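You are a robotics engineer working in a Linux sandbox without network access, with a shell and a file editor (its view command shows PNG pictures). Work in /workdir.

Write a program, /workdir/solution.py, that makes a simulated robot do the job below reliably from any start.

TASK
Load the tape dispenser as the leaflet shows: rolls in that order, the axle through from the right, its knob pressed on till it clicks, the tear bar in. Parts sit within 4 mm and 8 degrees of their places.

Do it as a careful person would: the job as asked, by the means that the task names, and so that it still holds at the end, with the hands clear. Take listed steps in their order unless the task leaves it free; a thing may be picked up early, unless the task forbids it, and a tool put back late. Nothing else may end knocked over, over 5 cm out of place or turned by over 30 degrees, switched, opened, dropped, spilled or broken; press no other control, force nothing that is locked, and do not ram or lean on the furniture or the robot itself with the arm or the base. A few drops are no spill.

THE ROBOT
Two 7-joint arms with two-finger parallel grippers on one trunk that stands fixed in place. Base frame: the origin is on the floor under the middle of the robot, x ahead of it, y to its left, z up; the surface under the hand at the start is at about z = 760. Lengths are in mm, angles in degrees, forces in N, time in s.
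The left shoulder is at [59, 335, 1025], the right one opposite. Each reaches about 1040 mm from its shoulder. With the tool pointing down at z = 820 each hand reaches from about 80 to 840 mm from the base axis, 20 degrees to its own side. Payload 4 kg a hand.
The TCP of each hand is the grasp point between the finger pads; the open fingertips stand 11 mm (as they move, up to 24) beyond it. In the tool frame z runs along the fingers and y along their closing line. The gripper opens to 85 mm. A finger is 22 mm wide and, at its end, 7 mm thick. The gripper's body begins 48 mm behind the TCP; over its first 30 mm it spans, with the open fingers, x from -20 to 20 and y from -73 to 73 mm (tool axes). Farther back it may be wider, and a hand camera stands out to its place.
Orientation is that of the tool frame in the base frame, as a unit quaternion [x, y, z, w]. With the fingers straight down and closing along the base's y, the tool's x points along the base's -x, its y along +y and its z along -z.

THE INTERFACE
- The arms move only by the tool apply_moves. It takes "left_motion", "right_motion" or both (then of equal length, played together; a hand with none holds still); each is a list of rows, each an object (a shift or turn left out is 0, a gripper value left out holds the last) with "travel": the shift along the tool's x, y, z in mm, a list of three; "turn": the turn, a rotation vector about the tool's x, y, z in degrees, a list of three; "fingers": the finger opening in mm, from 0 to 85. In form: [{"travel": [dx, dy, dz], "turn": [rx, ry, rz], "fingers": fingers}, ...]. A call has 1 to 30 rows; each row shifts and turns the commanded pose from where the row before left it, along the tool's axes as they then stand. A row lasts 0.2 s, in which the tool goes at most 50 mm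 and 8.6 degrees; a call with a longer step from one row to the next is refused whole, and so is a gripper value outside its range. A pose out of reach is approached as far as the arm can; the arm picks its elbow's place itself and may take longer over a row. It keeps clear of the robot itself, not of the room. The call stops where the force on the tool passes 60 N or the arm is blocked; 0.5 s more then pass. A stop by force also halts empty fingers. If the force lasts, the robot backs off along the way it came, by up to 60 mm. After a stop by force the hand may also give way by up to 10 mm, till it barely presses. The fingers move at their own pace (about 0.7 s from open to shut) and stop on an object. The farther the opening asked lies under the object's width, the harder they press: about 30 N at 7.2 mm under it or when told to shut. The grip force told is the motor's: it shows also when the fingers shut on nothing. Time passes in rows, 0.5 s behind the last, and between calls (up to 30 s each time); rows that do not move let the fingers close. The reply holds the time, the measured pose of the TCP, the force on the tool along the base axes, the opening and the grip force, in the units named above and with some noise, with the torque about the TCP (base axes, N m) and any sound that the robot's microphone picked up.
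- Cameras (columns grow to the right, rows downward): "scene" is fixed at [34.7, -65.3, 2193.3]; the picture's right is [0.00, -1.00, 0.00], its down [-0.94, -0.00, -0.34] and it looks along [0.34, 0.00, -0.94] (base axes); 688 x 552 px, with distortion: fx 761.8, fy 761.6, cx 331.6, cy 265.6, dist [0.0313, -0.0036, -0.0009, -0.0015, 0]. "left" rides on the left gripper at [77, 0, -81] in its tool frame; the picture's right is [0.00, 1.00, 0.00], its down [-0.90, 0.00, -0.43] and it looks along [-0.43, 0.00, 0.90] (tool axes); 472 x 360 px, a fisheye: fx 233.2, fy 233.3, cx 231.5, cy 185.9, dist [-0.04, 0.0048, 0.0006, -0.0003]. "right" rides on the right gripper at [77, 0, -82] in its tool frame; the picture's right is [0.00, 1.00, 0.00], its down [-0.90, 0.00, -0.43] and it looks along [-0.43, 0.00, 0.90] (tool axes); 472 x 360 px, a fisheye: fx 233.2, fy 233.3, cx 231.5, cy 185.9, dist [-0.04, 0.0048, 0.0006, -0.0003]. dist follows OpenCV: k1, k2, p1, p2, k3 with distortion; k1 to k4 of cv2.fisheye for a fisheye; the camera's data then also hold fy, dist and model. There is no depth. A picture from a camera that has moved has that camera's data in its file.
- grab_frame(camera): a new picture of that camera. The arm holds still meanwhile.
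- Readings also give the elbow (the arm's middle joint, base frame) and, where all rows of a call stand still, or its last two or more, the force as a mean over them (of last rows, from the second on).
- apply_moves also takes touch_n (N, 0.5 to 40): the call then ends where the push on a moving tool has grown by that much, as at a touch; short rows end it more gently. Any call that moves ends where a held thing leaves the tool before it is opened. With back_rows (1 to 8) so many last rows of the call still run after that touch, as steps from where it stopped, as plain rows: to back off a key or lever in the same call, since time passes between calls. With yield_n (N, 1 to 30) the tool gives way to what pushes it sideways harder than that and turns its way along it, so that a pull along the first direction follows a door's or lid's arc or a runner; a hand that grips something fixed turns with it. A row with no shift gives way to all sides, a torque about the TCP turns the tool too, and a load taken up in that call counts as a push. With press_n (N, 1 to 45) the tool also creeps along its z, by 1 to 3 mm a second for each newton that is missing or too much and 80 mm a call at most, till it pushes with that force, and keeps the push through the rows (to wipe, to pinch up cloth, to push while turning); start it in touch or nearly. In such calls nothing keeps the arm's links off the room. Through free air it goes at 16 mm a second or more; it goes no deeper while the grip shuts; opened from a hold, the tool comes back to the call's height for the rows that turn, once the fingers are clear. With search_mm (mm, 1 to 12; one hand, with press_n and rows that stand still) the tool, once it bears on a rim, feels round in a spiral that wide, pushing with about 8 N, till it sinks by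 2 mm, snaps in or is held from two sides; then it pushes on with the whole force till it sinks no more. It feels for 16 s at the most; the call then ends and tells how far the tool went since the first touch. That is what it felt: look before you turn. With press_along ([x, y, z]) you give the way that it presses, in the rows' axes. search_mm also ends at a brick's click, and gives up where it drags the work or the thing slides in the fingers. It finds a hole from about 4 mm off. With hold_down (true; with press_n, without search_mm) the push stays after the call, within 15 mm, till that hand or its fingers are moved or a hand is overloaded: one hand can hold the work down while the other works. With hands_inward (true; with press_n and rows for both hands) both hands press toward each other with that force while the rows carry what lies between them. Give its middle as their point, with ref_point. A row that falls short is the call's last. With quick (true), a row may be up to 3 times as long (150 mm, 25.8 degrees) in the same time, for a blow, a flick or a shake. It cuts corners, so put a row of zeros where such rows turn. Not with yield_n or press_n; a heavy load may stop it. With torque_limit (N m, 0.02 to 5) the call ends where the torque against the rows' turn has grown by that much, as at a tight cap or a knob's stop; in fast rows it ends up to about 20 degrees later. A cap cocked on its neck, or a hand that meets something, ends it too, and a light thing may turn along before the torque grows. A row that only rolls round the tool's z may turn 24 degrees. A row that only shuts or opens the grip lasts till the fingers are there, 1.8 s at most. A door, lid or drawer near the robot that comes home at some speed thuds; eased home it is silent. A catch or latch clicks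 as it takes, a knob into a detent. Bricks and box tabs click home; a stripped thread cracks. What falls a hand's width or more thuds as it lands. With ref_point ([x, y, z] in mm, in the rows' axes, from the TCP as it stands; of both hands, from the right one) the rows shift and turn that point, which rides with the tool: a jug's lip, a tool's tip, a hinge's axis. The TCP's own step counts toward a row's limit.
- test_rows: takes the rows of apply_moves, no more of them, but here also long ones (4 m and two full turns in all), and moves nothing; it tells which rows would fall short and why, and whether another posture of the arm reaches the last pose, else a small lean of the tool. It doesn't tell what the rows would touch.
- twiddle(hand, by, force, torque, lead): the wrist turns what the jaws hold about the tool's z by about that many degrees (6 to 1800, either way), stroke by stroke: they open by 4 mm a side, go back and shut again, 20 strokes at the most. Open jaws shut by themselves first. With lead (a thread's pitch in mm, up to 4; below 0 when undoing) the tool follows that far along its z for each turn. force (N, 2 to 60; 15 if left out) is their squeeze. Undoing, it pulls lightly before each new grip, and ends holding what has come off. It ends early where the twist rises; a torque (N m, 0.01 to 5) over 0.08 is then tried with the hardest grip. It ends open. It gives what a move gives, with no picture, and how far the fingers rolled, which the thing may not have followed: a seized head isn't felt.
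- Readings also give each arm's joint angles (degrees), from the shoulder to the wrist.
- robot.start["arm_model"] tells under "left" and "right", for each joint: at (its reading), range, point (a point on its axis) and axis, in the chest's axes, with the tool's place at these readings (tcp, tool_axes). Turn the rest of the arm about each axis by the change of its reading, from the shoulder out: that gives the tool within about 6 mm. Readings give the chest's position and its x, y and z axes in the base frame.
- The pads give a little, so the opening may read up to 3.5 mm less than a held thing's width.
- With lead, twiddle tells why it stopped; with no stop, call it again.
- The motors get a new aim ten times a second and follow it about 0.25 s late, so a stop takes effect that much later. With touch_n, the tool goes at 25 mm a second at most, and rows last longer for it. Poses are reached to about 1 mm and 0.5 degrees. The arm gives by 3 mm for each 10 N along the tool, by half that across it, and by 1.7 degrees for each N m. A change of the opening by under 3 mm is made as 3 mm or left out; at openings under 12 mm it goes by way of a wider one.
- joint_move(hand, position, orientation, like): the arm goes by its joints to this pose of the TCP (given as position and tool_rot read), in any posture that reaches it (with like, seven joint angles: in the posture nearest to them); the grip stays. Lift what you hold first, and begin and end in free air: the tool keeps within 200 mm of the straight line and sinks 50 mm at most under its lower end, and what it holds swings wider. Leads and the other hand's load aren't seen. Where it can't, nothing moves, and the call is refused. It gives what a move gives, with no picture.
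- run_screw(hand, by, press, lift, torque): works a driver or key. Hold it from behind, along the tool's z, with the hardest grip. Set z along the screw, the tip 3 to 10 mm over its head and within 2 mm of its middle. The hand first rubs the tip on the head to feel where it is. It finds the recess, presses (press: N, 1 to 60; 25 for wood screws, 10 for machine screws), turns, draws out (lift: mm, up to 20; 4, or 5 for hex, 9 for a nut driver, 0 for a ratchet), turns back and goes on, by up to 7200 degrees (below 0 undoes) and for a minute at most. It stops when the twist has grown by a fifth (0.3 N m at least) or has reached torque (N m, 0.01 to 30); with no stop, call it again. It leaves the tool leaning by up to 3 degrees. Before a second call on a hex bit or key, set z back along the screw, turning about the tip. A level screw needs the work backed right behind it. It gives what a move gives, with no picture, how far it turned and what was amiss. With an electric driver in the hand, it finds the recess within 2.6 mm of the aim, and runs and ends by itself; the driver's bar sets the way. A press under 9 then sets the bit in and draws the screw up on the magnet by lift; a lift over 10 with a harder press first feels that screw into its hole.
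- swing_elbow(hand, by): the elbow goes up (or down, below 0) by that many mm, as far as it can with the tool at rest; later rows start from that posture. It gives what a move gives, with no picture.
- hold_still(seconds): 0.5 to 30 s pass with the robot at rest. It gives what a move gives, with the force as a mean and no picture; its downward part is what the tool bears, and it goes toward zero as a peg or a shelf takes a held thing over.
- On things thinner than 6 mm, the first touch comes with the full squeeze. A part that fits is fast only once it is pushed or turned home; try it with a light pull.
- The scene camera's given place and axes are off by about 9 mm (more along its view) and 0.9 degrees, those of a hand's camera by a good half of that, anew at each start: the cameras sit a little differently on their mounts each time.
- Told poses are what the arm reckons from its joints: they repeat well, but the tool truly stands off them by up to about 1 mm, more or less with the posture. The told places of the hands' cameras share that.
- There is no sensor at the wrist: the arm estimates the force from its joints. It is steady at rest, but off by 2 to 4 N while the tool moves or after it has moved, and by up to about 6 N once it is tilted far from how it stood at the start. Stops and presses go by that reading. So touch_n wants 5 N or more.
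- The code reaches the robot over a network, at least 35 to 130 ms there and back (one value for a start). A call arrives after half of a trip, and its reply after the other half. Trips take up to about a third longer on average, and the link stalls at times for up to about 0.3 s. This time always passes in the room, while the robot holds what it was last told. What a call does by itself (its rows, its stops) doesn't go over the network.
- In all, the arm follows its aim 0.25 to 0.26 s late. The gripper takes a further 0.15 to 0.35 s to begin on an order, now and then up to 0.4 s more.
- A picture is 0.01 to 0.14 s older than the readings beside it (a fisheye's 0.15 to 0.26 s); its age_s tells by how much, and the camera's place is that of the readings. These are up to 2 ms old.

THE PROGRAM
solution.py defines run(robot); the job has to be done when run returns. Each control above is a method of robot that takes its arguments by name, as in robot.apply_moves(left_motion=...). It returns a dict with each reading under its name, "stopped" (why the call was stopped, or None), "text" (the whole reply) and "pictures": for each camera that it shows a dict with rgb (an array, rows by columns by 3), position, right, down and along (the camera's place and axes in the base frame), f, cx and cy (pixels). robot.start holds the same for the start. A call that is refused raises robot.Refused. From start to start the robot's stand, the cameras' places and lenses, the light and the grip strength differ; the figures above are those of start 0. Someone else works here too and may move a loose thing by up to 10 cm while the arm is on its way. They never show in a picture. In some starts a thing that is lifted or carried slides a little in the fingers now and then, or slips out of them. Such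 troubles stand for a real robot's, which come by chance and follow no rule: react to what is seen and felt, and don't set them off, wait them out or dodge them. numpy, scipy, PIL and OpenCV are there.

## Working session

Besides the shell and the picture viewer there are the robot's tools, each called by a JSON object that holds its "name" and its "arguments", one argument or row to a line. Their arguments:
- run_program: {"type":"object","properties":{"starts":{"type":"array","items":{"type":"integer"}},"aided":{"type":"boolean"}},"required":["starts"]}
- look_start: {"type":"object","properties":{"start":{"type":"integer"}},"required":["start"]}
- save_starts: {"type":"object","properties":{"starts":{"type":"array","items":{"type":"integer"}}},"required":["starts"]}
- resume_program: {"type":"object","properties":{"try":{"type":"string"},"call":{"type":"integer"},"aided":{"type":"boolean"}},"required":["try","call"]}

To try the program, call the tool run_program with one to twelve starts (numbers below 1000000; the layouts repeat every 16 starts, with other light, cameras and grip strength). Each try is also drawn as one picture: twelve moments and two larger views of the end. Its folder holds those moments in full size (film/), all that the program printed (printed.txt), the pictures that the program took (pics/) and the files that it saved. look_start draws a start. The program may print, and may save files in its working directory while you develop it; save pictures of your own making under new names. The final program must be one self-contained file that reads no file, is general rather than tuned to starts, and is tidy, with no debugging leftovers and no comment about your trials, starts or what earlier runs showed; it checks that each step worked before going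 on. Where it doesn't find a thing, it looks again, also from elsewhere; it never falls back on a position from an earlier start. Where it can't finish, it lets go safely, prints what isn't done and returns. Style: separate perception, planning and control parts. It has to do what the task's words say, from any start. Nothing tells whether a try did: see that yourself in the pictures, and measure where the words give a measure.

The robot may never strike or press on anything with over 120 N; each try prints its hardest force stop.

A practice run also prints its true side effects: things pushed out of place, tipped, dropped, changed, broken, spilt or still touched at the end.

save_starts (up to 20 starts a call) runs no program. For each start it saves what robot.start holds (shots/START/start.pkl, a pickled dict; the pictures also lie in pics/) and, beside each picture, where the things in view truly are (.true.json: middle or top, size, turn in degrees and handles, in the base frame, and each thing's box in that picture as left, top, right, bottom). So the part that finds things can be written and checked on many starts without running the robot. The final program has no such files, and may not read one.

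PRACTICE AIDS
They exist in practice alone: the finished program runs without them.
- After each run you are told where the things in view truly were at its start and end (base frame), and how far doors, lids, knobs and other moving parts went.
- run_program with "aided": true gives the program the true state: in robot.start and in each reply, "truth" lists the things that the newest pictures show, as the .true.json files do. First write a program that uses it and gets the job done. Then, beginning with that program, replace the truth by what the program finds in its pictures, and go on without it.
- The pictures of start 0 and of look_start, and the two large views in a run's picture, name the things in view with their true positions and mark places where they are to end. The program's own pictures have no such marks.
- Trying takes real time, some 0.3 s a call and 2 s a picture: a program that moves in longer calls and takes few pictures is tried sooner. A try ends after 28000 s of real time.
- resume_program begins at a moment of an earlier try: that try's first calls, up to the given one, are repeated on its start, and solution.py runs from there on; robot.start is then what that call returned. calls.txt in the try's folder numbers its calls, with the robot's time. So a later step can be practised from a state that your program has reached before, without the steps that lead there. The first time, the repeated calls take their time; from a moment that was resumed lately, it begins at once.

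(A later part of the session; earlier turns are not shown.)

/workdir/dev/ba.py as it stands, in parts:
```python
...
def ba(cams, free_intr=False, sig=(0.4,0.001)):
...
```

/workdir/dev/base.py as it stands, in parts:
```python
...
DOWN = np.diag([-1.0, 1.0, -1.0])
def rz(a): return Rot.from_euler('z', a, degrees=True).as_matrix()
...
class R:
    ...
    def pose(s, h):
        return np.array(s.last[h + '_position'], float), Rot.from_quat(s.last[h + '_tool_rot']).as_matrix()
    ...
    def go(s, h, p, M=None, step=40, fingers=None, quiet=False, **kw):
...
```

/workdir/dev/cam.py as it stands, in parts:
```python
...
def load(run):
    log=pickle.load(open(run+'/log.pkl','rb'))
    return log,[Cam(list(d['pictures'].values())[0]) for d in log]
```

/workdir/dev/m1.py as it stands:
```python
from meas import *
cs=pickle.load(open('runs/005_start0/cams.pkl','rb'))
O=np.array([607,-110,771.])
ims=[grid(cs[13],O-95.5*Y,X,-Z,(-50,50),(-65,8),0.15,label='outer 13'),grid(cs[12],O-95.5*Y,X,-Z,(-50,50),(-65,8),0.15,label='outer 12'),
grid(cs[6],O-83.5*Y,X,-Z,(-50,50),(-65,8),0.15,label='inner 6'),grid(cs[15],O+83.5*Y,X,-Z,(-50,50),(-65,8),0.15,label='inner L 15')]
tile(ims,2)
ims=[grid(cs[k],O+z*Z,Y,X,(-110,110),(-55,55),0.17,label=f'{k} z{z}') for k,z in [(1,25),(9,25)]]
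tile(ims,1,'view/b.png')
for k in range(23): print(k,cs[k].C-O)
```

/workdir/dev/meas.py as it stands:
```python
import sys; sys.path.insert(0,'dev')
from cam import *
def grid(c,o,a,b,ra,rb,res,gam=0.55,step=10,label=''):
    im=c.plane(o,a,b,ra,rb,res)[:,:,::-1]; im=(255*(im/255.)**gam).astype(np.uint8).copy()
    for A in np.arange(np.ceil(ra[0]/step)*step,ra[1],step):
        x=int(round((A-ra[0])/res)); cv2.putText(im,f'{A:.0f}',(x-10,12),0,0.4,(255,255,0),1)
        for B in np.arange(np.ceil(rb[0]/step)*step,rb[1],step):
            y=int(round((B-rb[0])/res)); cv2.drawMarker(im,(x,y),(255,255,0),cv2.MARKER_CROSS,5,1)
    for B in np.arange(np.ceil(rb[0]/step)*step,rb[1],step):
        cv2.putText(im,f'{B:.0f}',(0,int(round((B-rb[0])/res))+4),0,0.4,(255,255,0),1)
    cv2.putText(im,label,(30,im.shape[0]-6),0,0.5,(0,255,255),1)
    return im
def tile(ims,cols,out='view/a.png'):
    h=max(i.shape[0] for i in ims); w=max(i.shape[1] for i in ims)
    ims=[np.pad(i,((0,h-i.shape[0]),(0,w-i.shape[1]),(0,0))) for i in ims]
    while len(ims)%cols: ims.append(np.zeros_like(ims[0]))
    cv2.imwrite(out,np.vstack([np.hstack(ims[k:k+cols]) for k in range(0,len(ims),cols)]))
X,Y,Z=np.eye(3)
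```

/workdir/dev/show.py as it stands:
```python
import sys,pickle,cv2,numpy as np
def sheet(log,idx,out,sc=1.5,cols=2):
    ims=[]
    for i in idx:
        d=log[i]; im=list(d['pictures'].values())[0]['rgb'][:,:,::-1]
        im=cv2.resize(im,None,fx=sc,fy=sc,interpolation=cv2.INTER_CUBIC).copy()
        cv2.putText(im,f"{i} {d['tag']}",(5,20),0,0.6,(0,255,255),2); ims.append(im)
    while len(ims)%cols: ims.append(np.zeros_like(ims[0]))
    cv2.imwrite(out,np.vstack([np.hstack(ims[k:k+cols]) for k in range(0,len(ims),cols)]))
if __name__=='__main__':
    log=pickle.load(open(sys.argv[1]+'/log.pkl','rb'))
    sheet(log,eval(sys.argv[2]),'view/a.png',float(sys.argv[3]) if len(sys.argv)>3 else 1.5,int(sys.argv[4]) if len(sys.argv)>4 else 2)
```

View /workdir/view/a.png

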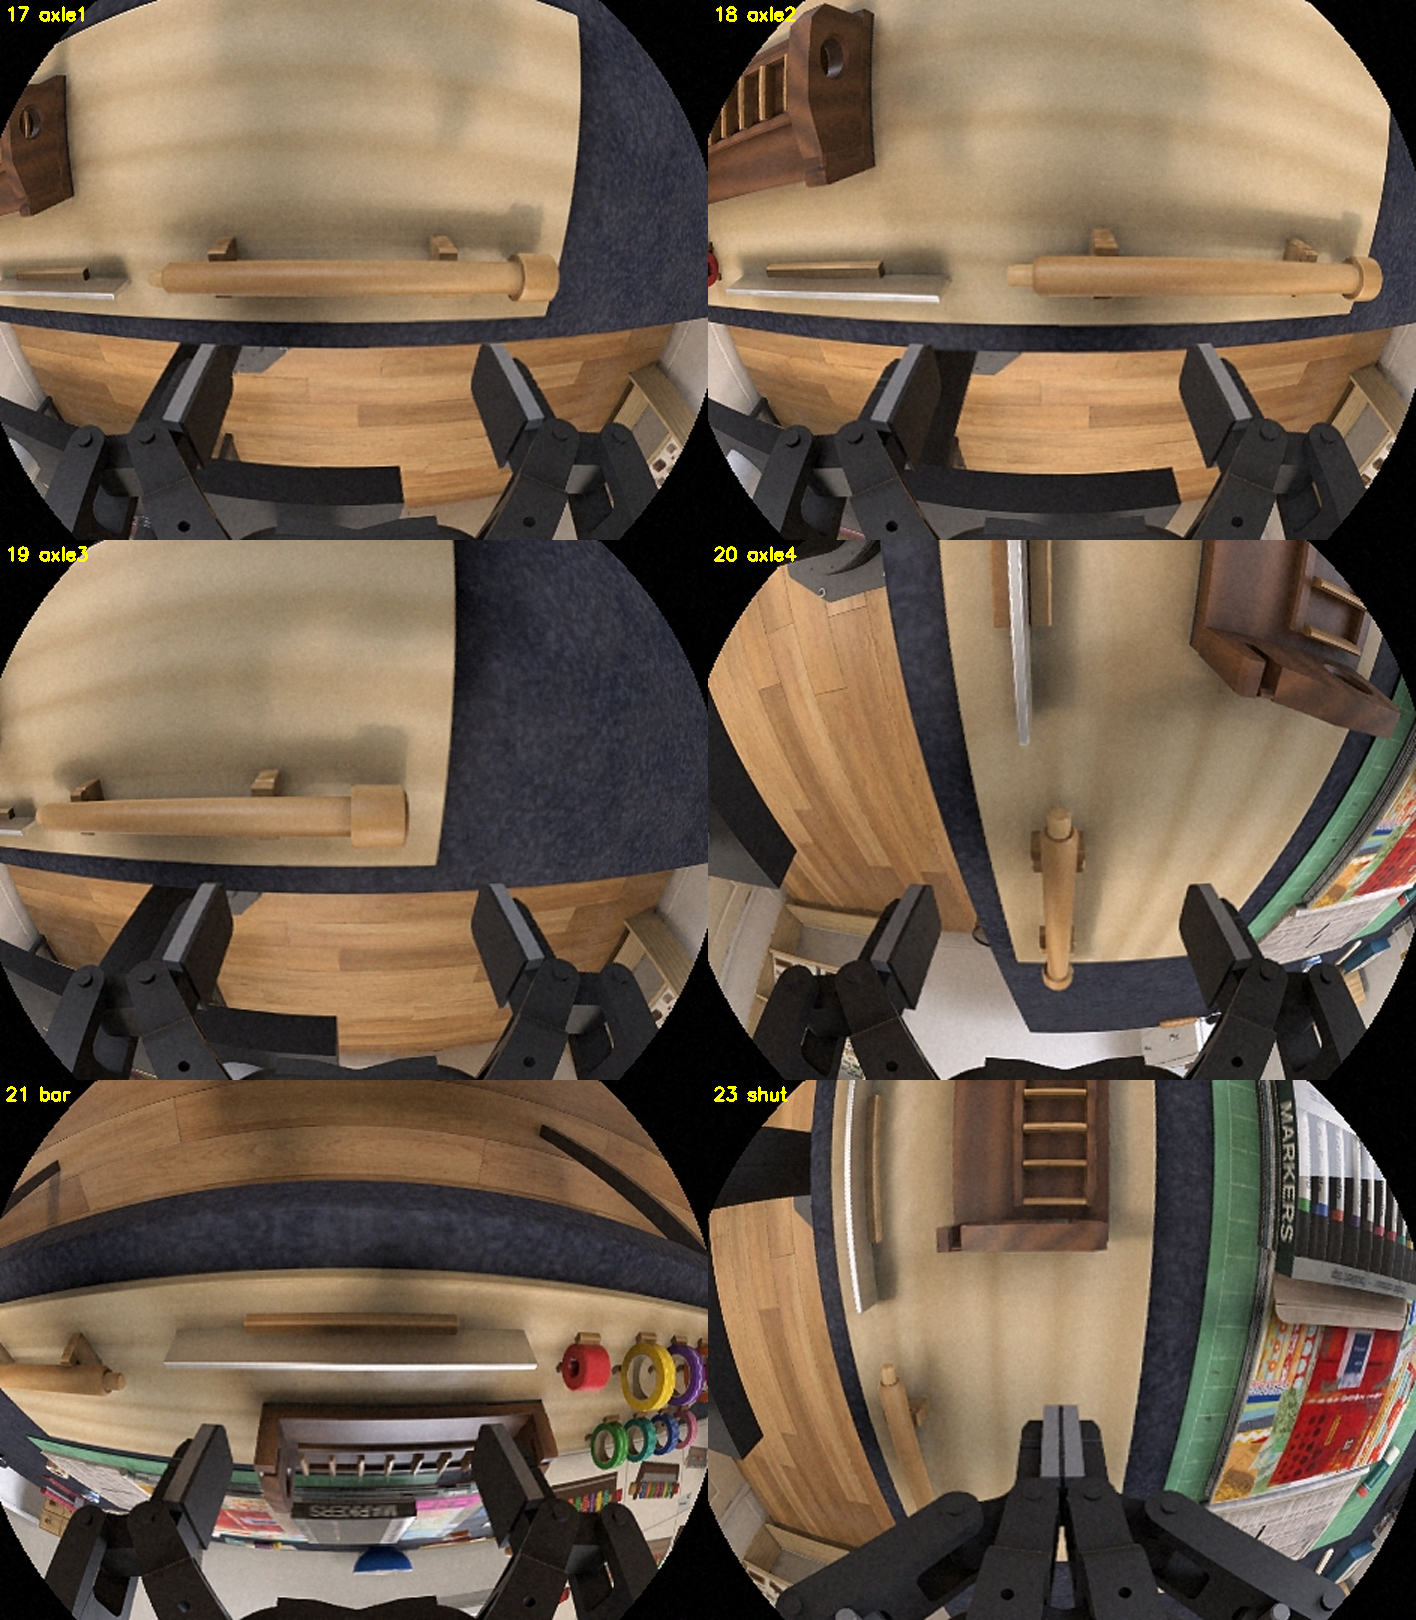

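View /workdir/view/b.png

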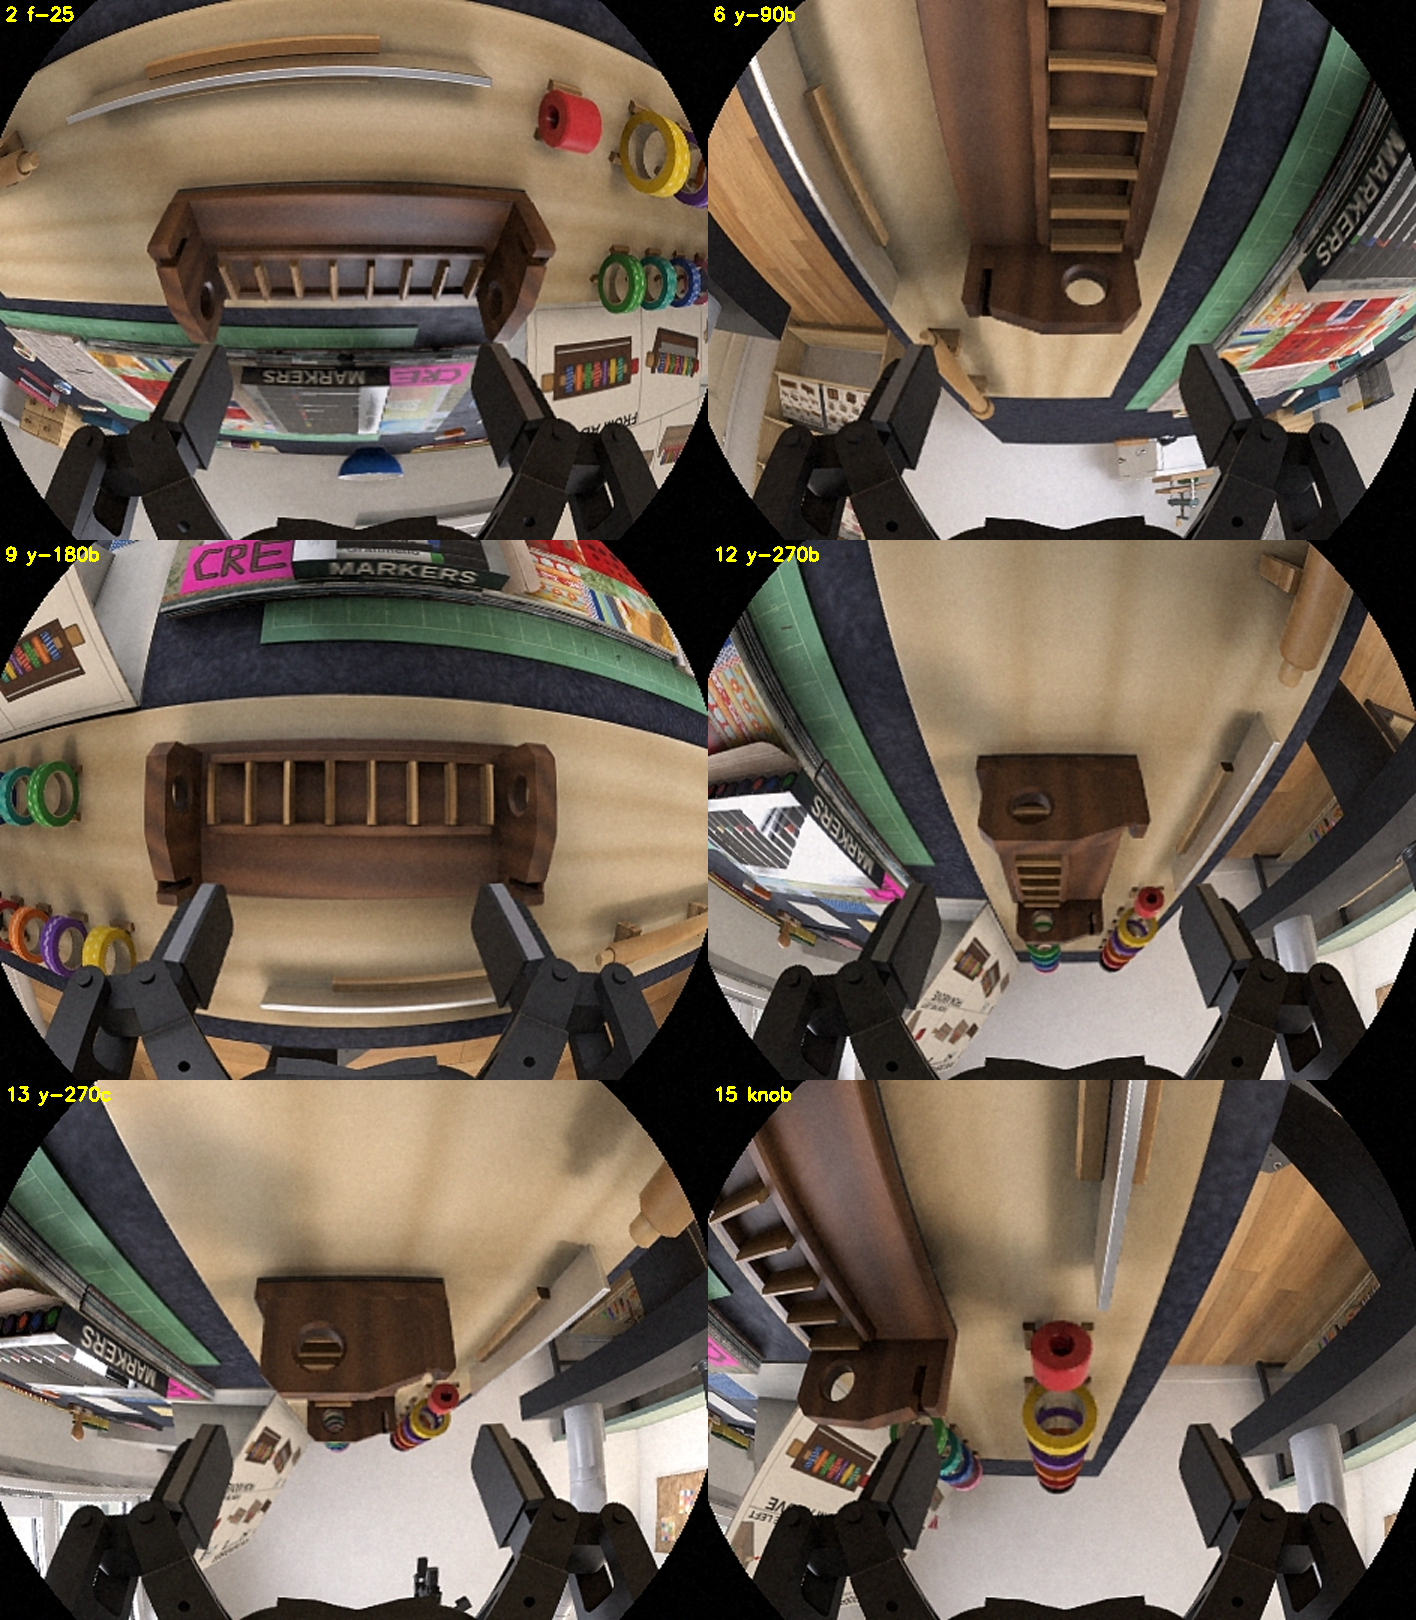

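```bash
cd /workdir; rm view/*.png; python3 dev/m1.py
```

```text
0 [-121.95   -2.88  257.43]
1 [-74.84  -1.95 186.94]
2 [-142.6    -2.29  146.75]
3 [-64.44  -2.55 213.27]
4 [-57.02  55.3  195.43]
5 [ -1.36  80.58 196.94]
6 [  0.19  46.94 122.47]
7 [ 58.15  60.01 205.73]
8 [ 80.4    2.3  196.07]
9 [  1.58   1.65 195.15]
10 [ 60.78 -58.08 205.71]
11 [  2.81 -81.03 196.9 ]
12 [   1.76 -226.55  133.15]
13 [   2.48 -226.23   88.07]
14 [   2.62 -103.38  161.71]
15 [-90.58 -43.12  96.23]
16 [ -91.55 -386.82  181.11]
17 [ -17.36 -277.51  182.52]
18 [ -26.79 -187.45  165.41]
19 [ -27.67 -369.87  165.61]
20 [-94.6  -58.25 131.58]
21 [-226.55  -42.36  117.86]
22 [-174.25  191.06  151.74]
```

View /workdir/view/a.png

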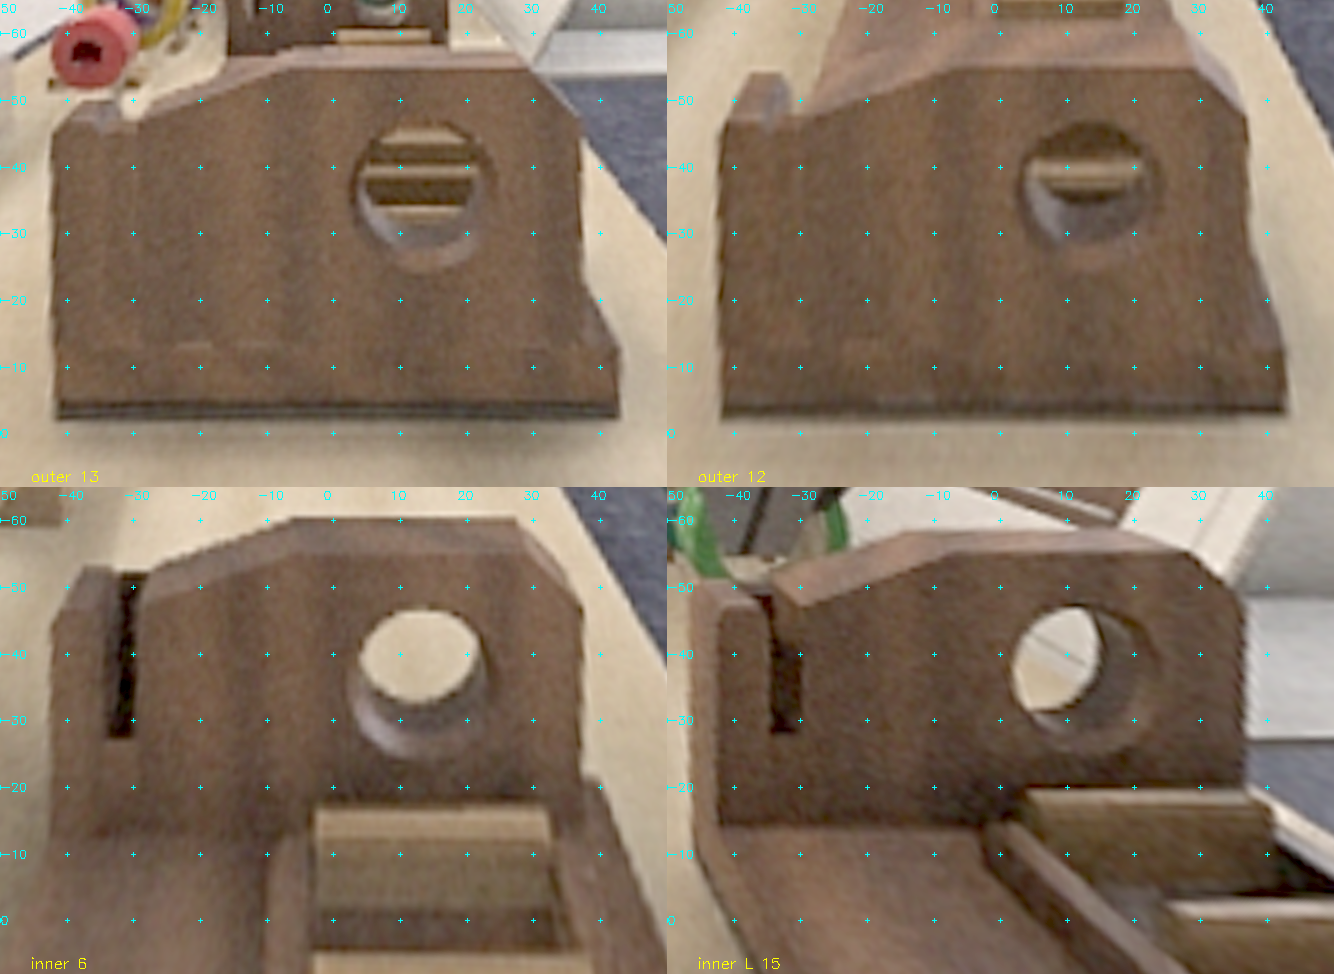

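View /workdir/view/b.png

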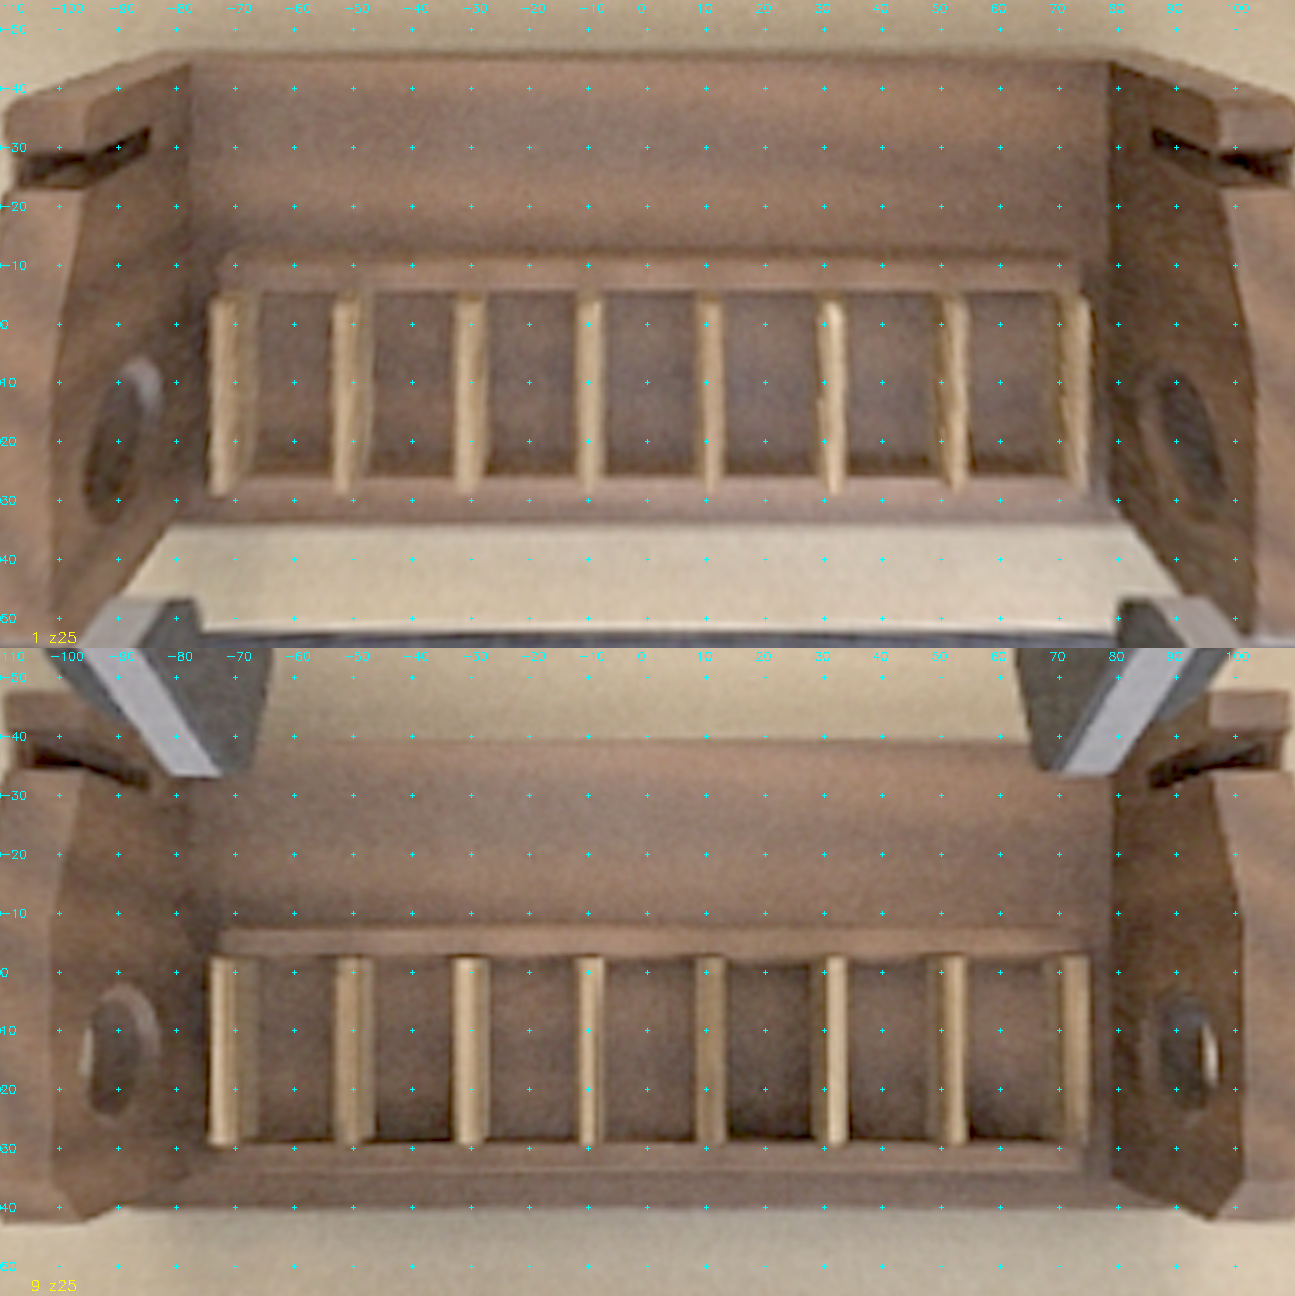

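```bash
cd /workdir; cat > dev/m2.py <<'EOF'
from meas import *
cs=pickle.load(open('runs/005_start0/cams.pkl','rb'))
def perp(c,O,ax):
    v=c.C-O; v-=ax*(v@ax); v/=np.linalg.norm(v); return np.cross(v,ax)
A=np.array([513,-390,796.]); K=np.array([514,-10,785.])
ims=[grid(cs[18],A,Y,perp(cs[18],A,Y),(60,125),(-20,20),0.1,gam=1.3,step=5,label='tip'),grid(cs[19],A,Y,perp(cs[19],A,Y),(-125,-60),(-20,20),0.1,gam=1.3,step=5,label='head'),
grid(cs[15],K-11*Y,X,-Z,(-32,33),(-20,20),0.1,gam=0.8,step=5,label='knob face'),grid(cs[22],np.array([513,48+7.5,794]),X,-Z,(-40,40),(-26,26),0.125,gam=0.8,step=5,label='roll face'),
grid(cs[21],np.array([498,-150,771]),Y,-Z,(50,115),(-32,8),0.1,gam=1,step=5,label='bar side'),grid(cs[20],np.array([500,-150,795]),-Y,X,(40,105),(-20,20),0.1,gam=1,step=5,label='bar top')]
tile(ims,2)
EOF
python3 dev/m2.py
```

```text
(no output)
```

View /workdir/view/a.png

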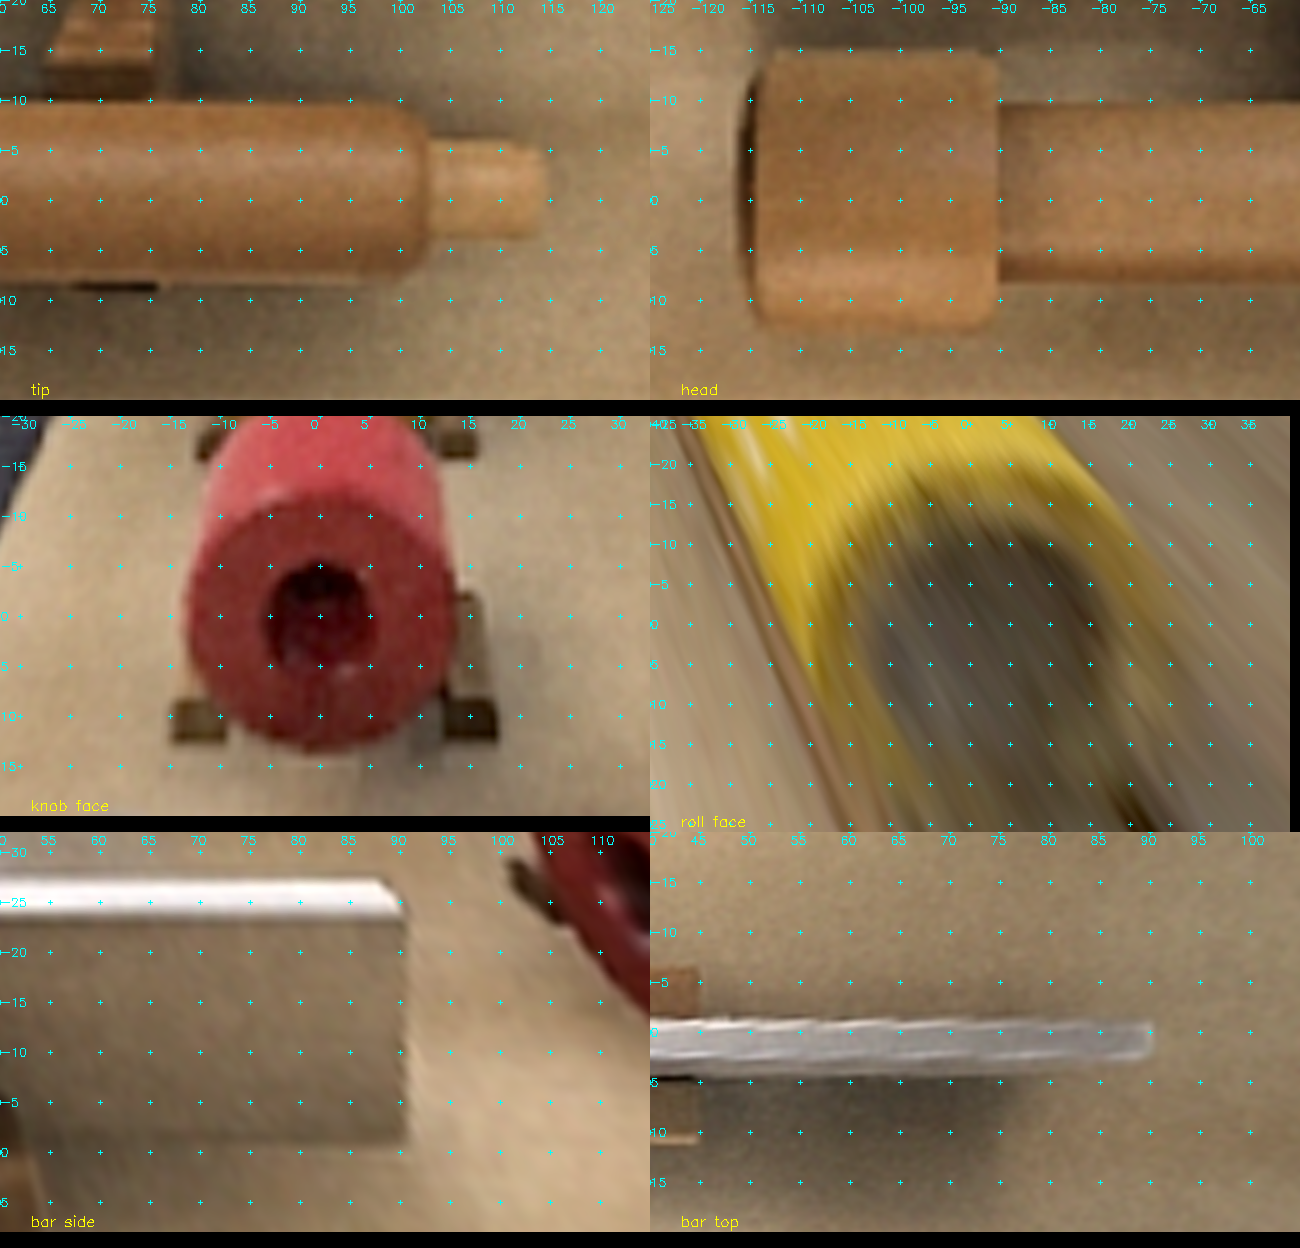

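```bash
cd /workdir
cat > dev/e3.py <<'EOF'
def run(robot):
    r = R(robot)
    h='right'
    r.go('left', [450, 350, 1050], DOWN, quiet=True)
    M=rz(-90)@DOWN
    r.go(h, [620, -150, 900], M)
    def call(rows,**kw):
        r.last=robot.apply_moves(right_motion=rows,**kw); p=r.last.get('pictures')
        return np.array(r.last['right_position'])
    Z={'travel':[0,0,0]}
    def row(d): return {'travel':(M.T@np.array(d,float)).tolist()}
    c=call([Z]*3); c0=c.copy(); print(c, r.last['right_tool_rot'])
    rng=np.random.default_rng(0)
    for name,f in [('plain',lambda d:[row(d)]),('z1',lambda d:[row(d),Z]),('z3',lambda d:[row(d),Z,Z,Z]),('z8',lambda d:[row(d)]+[Z]*8),('slow',lambda d:[row(d*w) for w in (.5,.25,.12,.07,.04,.02)]),('veryslow',lambda d:[row(d/20)]*20)]:
        E=[]
        for i in range(8):
            t=c0+rng.uniform(-10,10,3); p=call(f(t-c)); c=t; E.append(p-t)
        E=np.array(E); print(name,'mean',E.mean(0),'sd',E.std(0),'max',abs(E).max(0))
    print('small steps')
    for ax in range(3):
        out=[]
        for s in [0.25]*8+[-0.25]*8:
            d=np.eye(3)[ax]*s; c=c+d; p=call([row(d),Z]); out.append(round(p[ax]-c[ax],2))
        print(ax,out)
    print('down 20 with lateral drift')
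    for i in range(4):
        a=call([Z,Z]); b=call([row([0,0,-2])]*10+[Z]); e=call([row([0,0,10])]*2+[Z]); print(a-c,b-c+[0,0,20],e-c, r.last['right_wrist_force'])
    print('touch mode')
    for i in range(3):
        a=call([Z,Z]); b=call([row([0,0,-2])]*10,touch_n=8); f=r.last['right_wrist_force']; b2=call([Z]); e=call([row([0,0,10])]*2+[Z]); print(a-c,b-c+[0,0,20],b2-c+[0,0,20],e-c, f)
    print(robot.test_rows(right_motion=[{'travel':[0,300,0]}]))
EOF
cat dev/base.py dev/e3.py > solution.py
```

```text
(no output)
```

{"name": "run_program", "arguments": {
  "starts": [0]
}}

```text
start 0: the program ran to its end; ended at 184 s after 124 calls; force stops 0; side effects: none; picture: runs/006_start0/film.png
truly, at the start (base frame, mm): teal tape roll middle [623.0, 144.0, 794.0], turned 0.0 degrees; yellow tape roll middle [513.0, 48.0, 794.0], turned 0.0 degrees; purple tape roll middle [513.0, 96.0, 794.0], turned 0.0 degrees; red tape roll middle [513.0, 192.0, 794.0], turned 0.0 degrees; green tape roll middle [623.0, 96.0, 794.0], turned 0.0 degrees; orange tape roll middle [513.0, 144.0, 794.0], turned 0.0 degrees; blue tape roll middle [623.0, 192.0, 794.0], turned 0.0 degrees; wooden axle middle [513.0, -390.0, 796.0], turned 0.0 degrees; tear bar middle [500.0, -150.0, 783.0], turned -90.0 degrees; red axle knob middle [514.0, -10.0, 785.0], turned 180.0 degrees; black tape roll middle [513.0, 240.0, 794.0], turned 0.0 degrees; pink tape roll middle [623.0, 240.0, 794.0], turned 0.0 degrees; tape project board middle [575.0, -130.0, 776.0], turned -90.0 degrees; tape stand middle [607.0, -110.0, 799.0], turned -90.0 degrees; tape dispenser leaflet middle [782.0, 250.0, 893.0], turned -90.0 degrees; green marker middle [775.0, -140.0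, 789.0], turned -179.0 degrees
truly, at the end (base frame, mm): teal tape roll middle [623.0, 144.0, 794.0], turned 0.0 degrees; yellow tape roll middle [513.0, 48.0, 794.0], turned 0.0 degrees; purple tape roll middle [513.0, 96.0, 794.0], turned 0.0 degrees; red tape roll middle [513.0, 192.0, 794.0], turned 0.0 degrees; green tape roll middle [623.0, 96.0, 794.0], turned 0.0 degrees; orange tape roll middle [513.0, 144.0, 794.0], turned 0.0 degrees; blue tape roll middle [623.0, 192.0, 794.0], turned 0.0 degrees; wooden axle middle [513.0, -390.0, 796.0], turned 0.0 degrees; tear bar middle [500.0, -150.0, 783.0], turned -90.0 degrees; red axle knob middle [514.0, -10.0, 785.0], turned 180.0 degrees; tape stand middle [607.0, -110.0, 799.0], turned -90.0 degrees; tape project board middle [575.0, -130.0, 776.0], turned -90.0 degrees; green marker middle [775.0, -140.0, 789.0], turned -179.0 degrees; cap of the green marker middle [776.0, -191.0, 790.0], turned -179.0 degrees; blue marker middle [793.0, -139.0, 790.0], turned 0.0 degrees; cap of the blue marker middle [794.0, -190.0, 790.0], turned 0.0 degrees
.7, -1.0] w 85.2 q [11.2, 45.7, -13.8, 65.9, 10.6, 69.7, 65.3] None t 4.4
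[ 619.4 -150.2  901.2] [0.706, 0.708, -0.002, 0.001]
plain mean [ 0.28  0.4  -0.62] sd [0.43 0.38 0.38] max [0.9  1.13 1.17]
z1 mean [ 0.45  0.2  -0.7 ] sd [0.18 0.17 0.32] max [0.83 0.44 1.16]
z3 mean [ 0.19  0.44 -0.58] sd [0.29 0.36 0.43] max [0.59 0.92 1.22]
z8 mean [ 0.11  0.57 -0.68] sd [0.19 0.2  0.31] max [0.4  1.   1.12]
slow mean [ 0.39  0.51 -0.79] sd [0.22 0.32 0.31] max [0.72 1.04 1.22]
veryslow mean [-0.61  1.94 -0.96] sd [1.05 1.45 0.88] max [2.18 4.13 2.45]
small steps
0 [np.float64(-2.33), np.float64(-2.58), np.float64(-2.83), np.float64(-2.48), np.float64(-2.63), np.float64(-2.88), np.float64(-3.13), np.float64(-3.38), np.float64(-3.13), np.float64(-2.88), np.float64(-2.63), np.float64(-2.38), np.float64(-2.13), np.float64(-2.68), np.float64(-2.53), np.float64(-2.18)]
1 [np.float64(3.68), np.float64(3.43), np.float64(4.18), np.float64(3.93), np.float64(3.68), np.float64(3.43), np.float64(3.18), np.float64(4.03), np.float64(4.18), np.float64(4.53), np.float64(3.68), np.float64(3.93), np.float64(4.18), np.float64(4.43), np.float64(4.68), np.float64(3.73)]
2 [np.float64(-2.46), np.float64(-2.71), np.float64(-2.06), np.float64(-2.41), np.float64(-2.66), np.float64(-2.91), np.float64(-3.16), np.float64(-2.11), np.float64(-1.96), np.float64(-3.01), np.float64(-2.56), np.float64(-2.31), np.float64(-2.06), np.float64(-1.81), np.float64(-2.96), np.float64(-2.51)]
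down 20 with lateral drift
[-2.38  3.93 -2.51] [-2.28  4.13 -2.41] [-2.28  3.83 -2.11] [0.8, -0.4, 0.4]
[-2.28  3.83 -2.41] [-2.38  3.93 -2.51] [-2.38  3.93 -2.41] [0.7, 0.5, 0.2]
[-2.38  3.83 -2.71] [-2.08  3.93 -2.51] [-2.18  3.63 -1.91] [-0.6, -1.3, -0.2]
[-2.08  3.53 -2.21] [-2.28  3.93 -2.21] [-2.18  4.13 -2.01] [0.7, -0.1, -0.6]
touch mode
[-2.18  4.13 -2.21] [-2.28  4.03 -2.21] [-2.28  4.03 -2.11] [-2.48  4.13 -2.41] [1.8, 0.0, 0.3]
[-2.38  4.03 -2.41] [-2.38  3.93 -2.61] [-2.38  4.03 -2.31] [-2.58  4.13 -2.31] [-0.1, 0.2, -0.2]
[-2.58  4.03 -2.61] [-2.38  4.13 -2.31] [-2.28  4.13 -2.01] [-2.78  4.33 -2.01] [1.0, -1.4, 0.7]
{'stopped': None, 'text': 'right hand would fall short: row 1 (row 1: joint 4 at its end (1 is at the shoulder); short by 170.0 mm and 0.0 degrees; no clear posture reaches the last pose from here)', 'right hand would fall short': 'row 1 (row 1: joint 4 at its end (1 is at the shoulder); short by 170.0 mm and 0.0 degrees; no clear posture reaches the last pose from here)', 'pictures': {}}
```

```bash
cd /workdir; sed -n '1,3p;44,46p' runs/006_start0/calls.txt | cut -c1-400; cat > dev/e4.py <<'EOF'
def run(robot):
    r = R(robot)
    h='right'
    r.go('left', [450, 350, 1050], DOWN, quiet=True)
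    M=rz(-90)@DOWN
    r.go(h, [620, -150, 900], M)
    def call(rows,**kw):
        r.last=robot.apply_moves(right_motion=rows,**kw)
        return np.array(r.last['right_position'])
    Z={'travel':[0,0,0]}
    def row(d): return {'travel':(M.T@np.array(d,float)).tolist()}
    def mark():
        call([row([0,0,5])]); return call([row([0,0,-5]),Z])
    a=mark()
    for d in ([0.04,0,0],[0.14,0,0],[0.26,0,0],[-0.44,0,0],[0,0.26,0.44],[0,1.04,0.04],[0,-1.46,0.26]):
        call([row(d)]*25); b=mark(); print(np.array(d)*25,b-a); a=b
    def yaw(): return np.degrees(Rot.from_matrix(r.pose(h)[1]@M.T).as_rotvec())
    for t in (0.04,0.14,-0.26,1.04):
        y0=yaw(); call([{'turn':[0,0,t]}]*25); mark(); print(t*25,yaw()-y0)
    for t in (0.1,0.1,0.1,0.2,0.2,-0.2,-0.2):
        y0=yaw(); call([{'turn':[0,0,t],'travel':[0,0,-3]}]); call([{'travel':[0,0,3]},Z]); print(t,yaw()-y0)
EOF
cat dev/base.py dev/e4.py > solution.py
```

```text
1 1.4 s apply_moves
2 4.4 s apply_moves
3 5.5 s apply_moves
44 68.7 s apply_moves
45 73.3 s apply_moves
46 77.8 s apply_moves
```

{"name": "run_program", "arguments": {
  "starts": [0]
}}

```text
start 0: the program ran to its end; ended at 99 s after 51 calls; force stops 0; side effects: none; picture: runs/007_start0/film.png
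truly, at the start (base frame, mm): teal tape roll middle [623.0, 144.0, 794.0], turned 0.0 degrees; yellow tape roll middle [513.0, 48.0, 794.0], turned 0.0 degrees; purple tape roll middle [513.0, 96.0, 794.0], turned 0.0 degrees; red tape roll middle [513.0, 192.0, 794.0], turned 0.0 degrees; green tape roll middle [623.0, 96.0, 794.0], turned 0.0 degrees; orange tape roll middle [513.0, 144.0, 794.0], turned 0.0 degrees; blue tape roll middle [623.0, 192.0, 794.0], turned 0.0 degrees; wooden axle middle [513.0, -390.0, 796.0], turned 0.0 degrees; tear bar middle [500.0, -150.0, 783.0], turned -90.0 degrees; red axle knob middle [514.0, -10.0, 785.0], turned 180.0 degrees; black tape roll middle [513.0, 240.0, 794.0], turned 0.0 degrees; pink tape roll middle [623.0, 240.0, 794.0], turned 0.0 degrees; tape project board middle [575.0, -130.0, 776.0], turned -90.0 degrees; tape stand middle [607.0, -110.0, 799.0], turned -90.0 degrees; tape dispenser leaflet middle [782.0, 250.0, 893.0], turned -90.0 degrees; green marker middle [775.0, -140.0, 789.0], turned -179.0 degrees
truly, at the end (base frame, mm): teal tape roll middle [623.0, 144.0, 794.0], turned 0.0 degrees; yellow tape roll middle [513.0, 48.0, 794.0], turned 0.0 degrees; purple tape roll middle [513.0, 96.0, 794.0], turned 0.0 degrees; red tape roll middle [513.0, 192.0, 794.0], turned 0.0 degrees; green tape roll middle [623.0, 96.0, 794.0], turned 0.0 degrees; orange tape roll middle [513.0, 144.0, 794.0], turned 0.0 degrees; blue tape roll middle [623.0, 192.0, 794.0], turned 0.0 degrees; wooden axle middle [513.0, -390.0, 796.0], turned 0.0 degrees; tear bar middle [500.0, -150.0, 783.0], turned -90.0 degrees; red axle knob middle [514.0, -10.0, 785.0], turned 180.0 degrees; tape stand middle [607.0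, -110.0, 799.0], turned -90.0 degrees; tape project board middle [575.0, -130.0, 776.0], turned -90.0 degrees; green marker middle [775.0, -140.0, 789.0], turned -179.0 degrees; cap of the green marker middle [776.0, -191.0, 790.0], turned -179.0 degrees; blue marker middle [793.0, -139.0, 790.0], turned 0.0 degrees; cap of the blue marker middle [794.0, -190.0, 790.0], turned 0.0 degrees
go right [ 620. -150.  900.] err [0.5 1.  0.7] [0.08 0.24 0.08] F [1.3, -0.8, -1.0] w 85.2 q [11.0, 45.8, -13.9, 66.0, 10.5, 69.5, 65.6] None t 4.4
[1. 0. 0.] [ 0.2 -0.1  0.2]
[3.5 0.  0. ] [ 2.3  0.3 -0.5]
[6.5 0.  0. ] [ 7.8 -0.2  0.3]
[-11.   0.   0.] [-10.1   0.5  -0.2]
[ 0.   6.5 11. ] [-0.2  7.1 10.2]
[ 0. 26.  1.] [ 0.1 25.4 -0.3]
[  0.  -36.5   6.5] [  0.1 -38.2   8.1]
1.0 [-0.08  0.08 -0.97]
3.5000000000000004 [-0.   -0.   -3.56]
-6.5 [ 0.08 -0.08  6.16]
26.0 [ -0.08   0.08 -25.77]
0.1 [0. 0. 0.]
0.1 [0. 0. 0.]
0.1 [ 0.    0.   -0.57]
0.2 [0. 0. 0.]
0.2 [0. 0. 0.]
-0.2 [0. 0. 0.]
-0.2 [0. 0. 0.]
```

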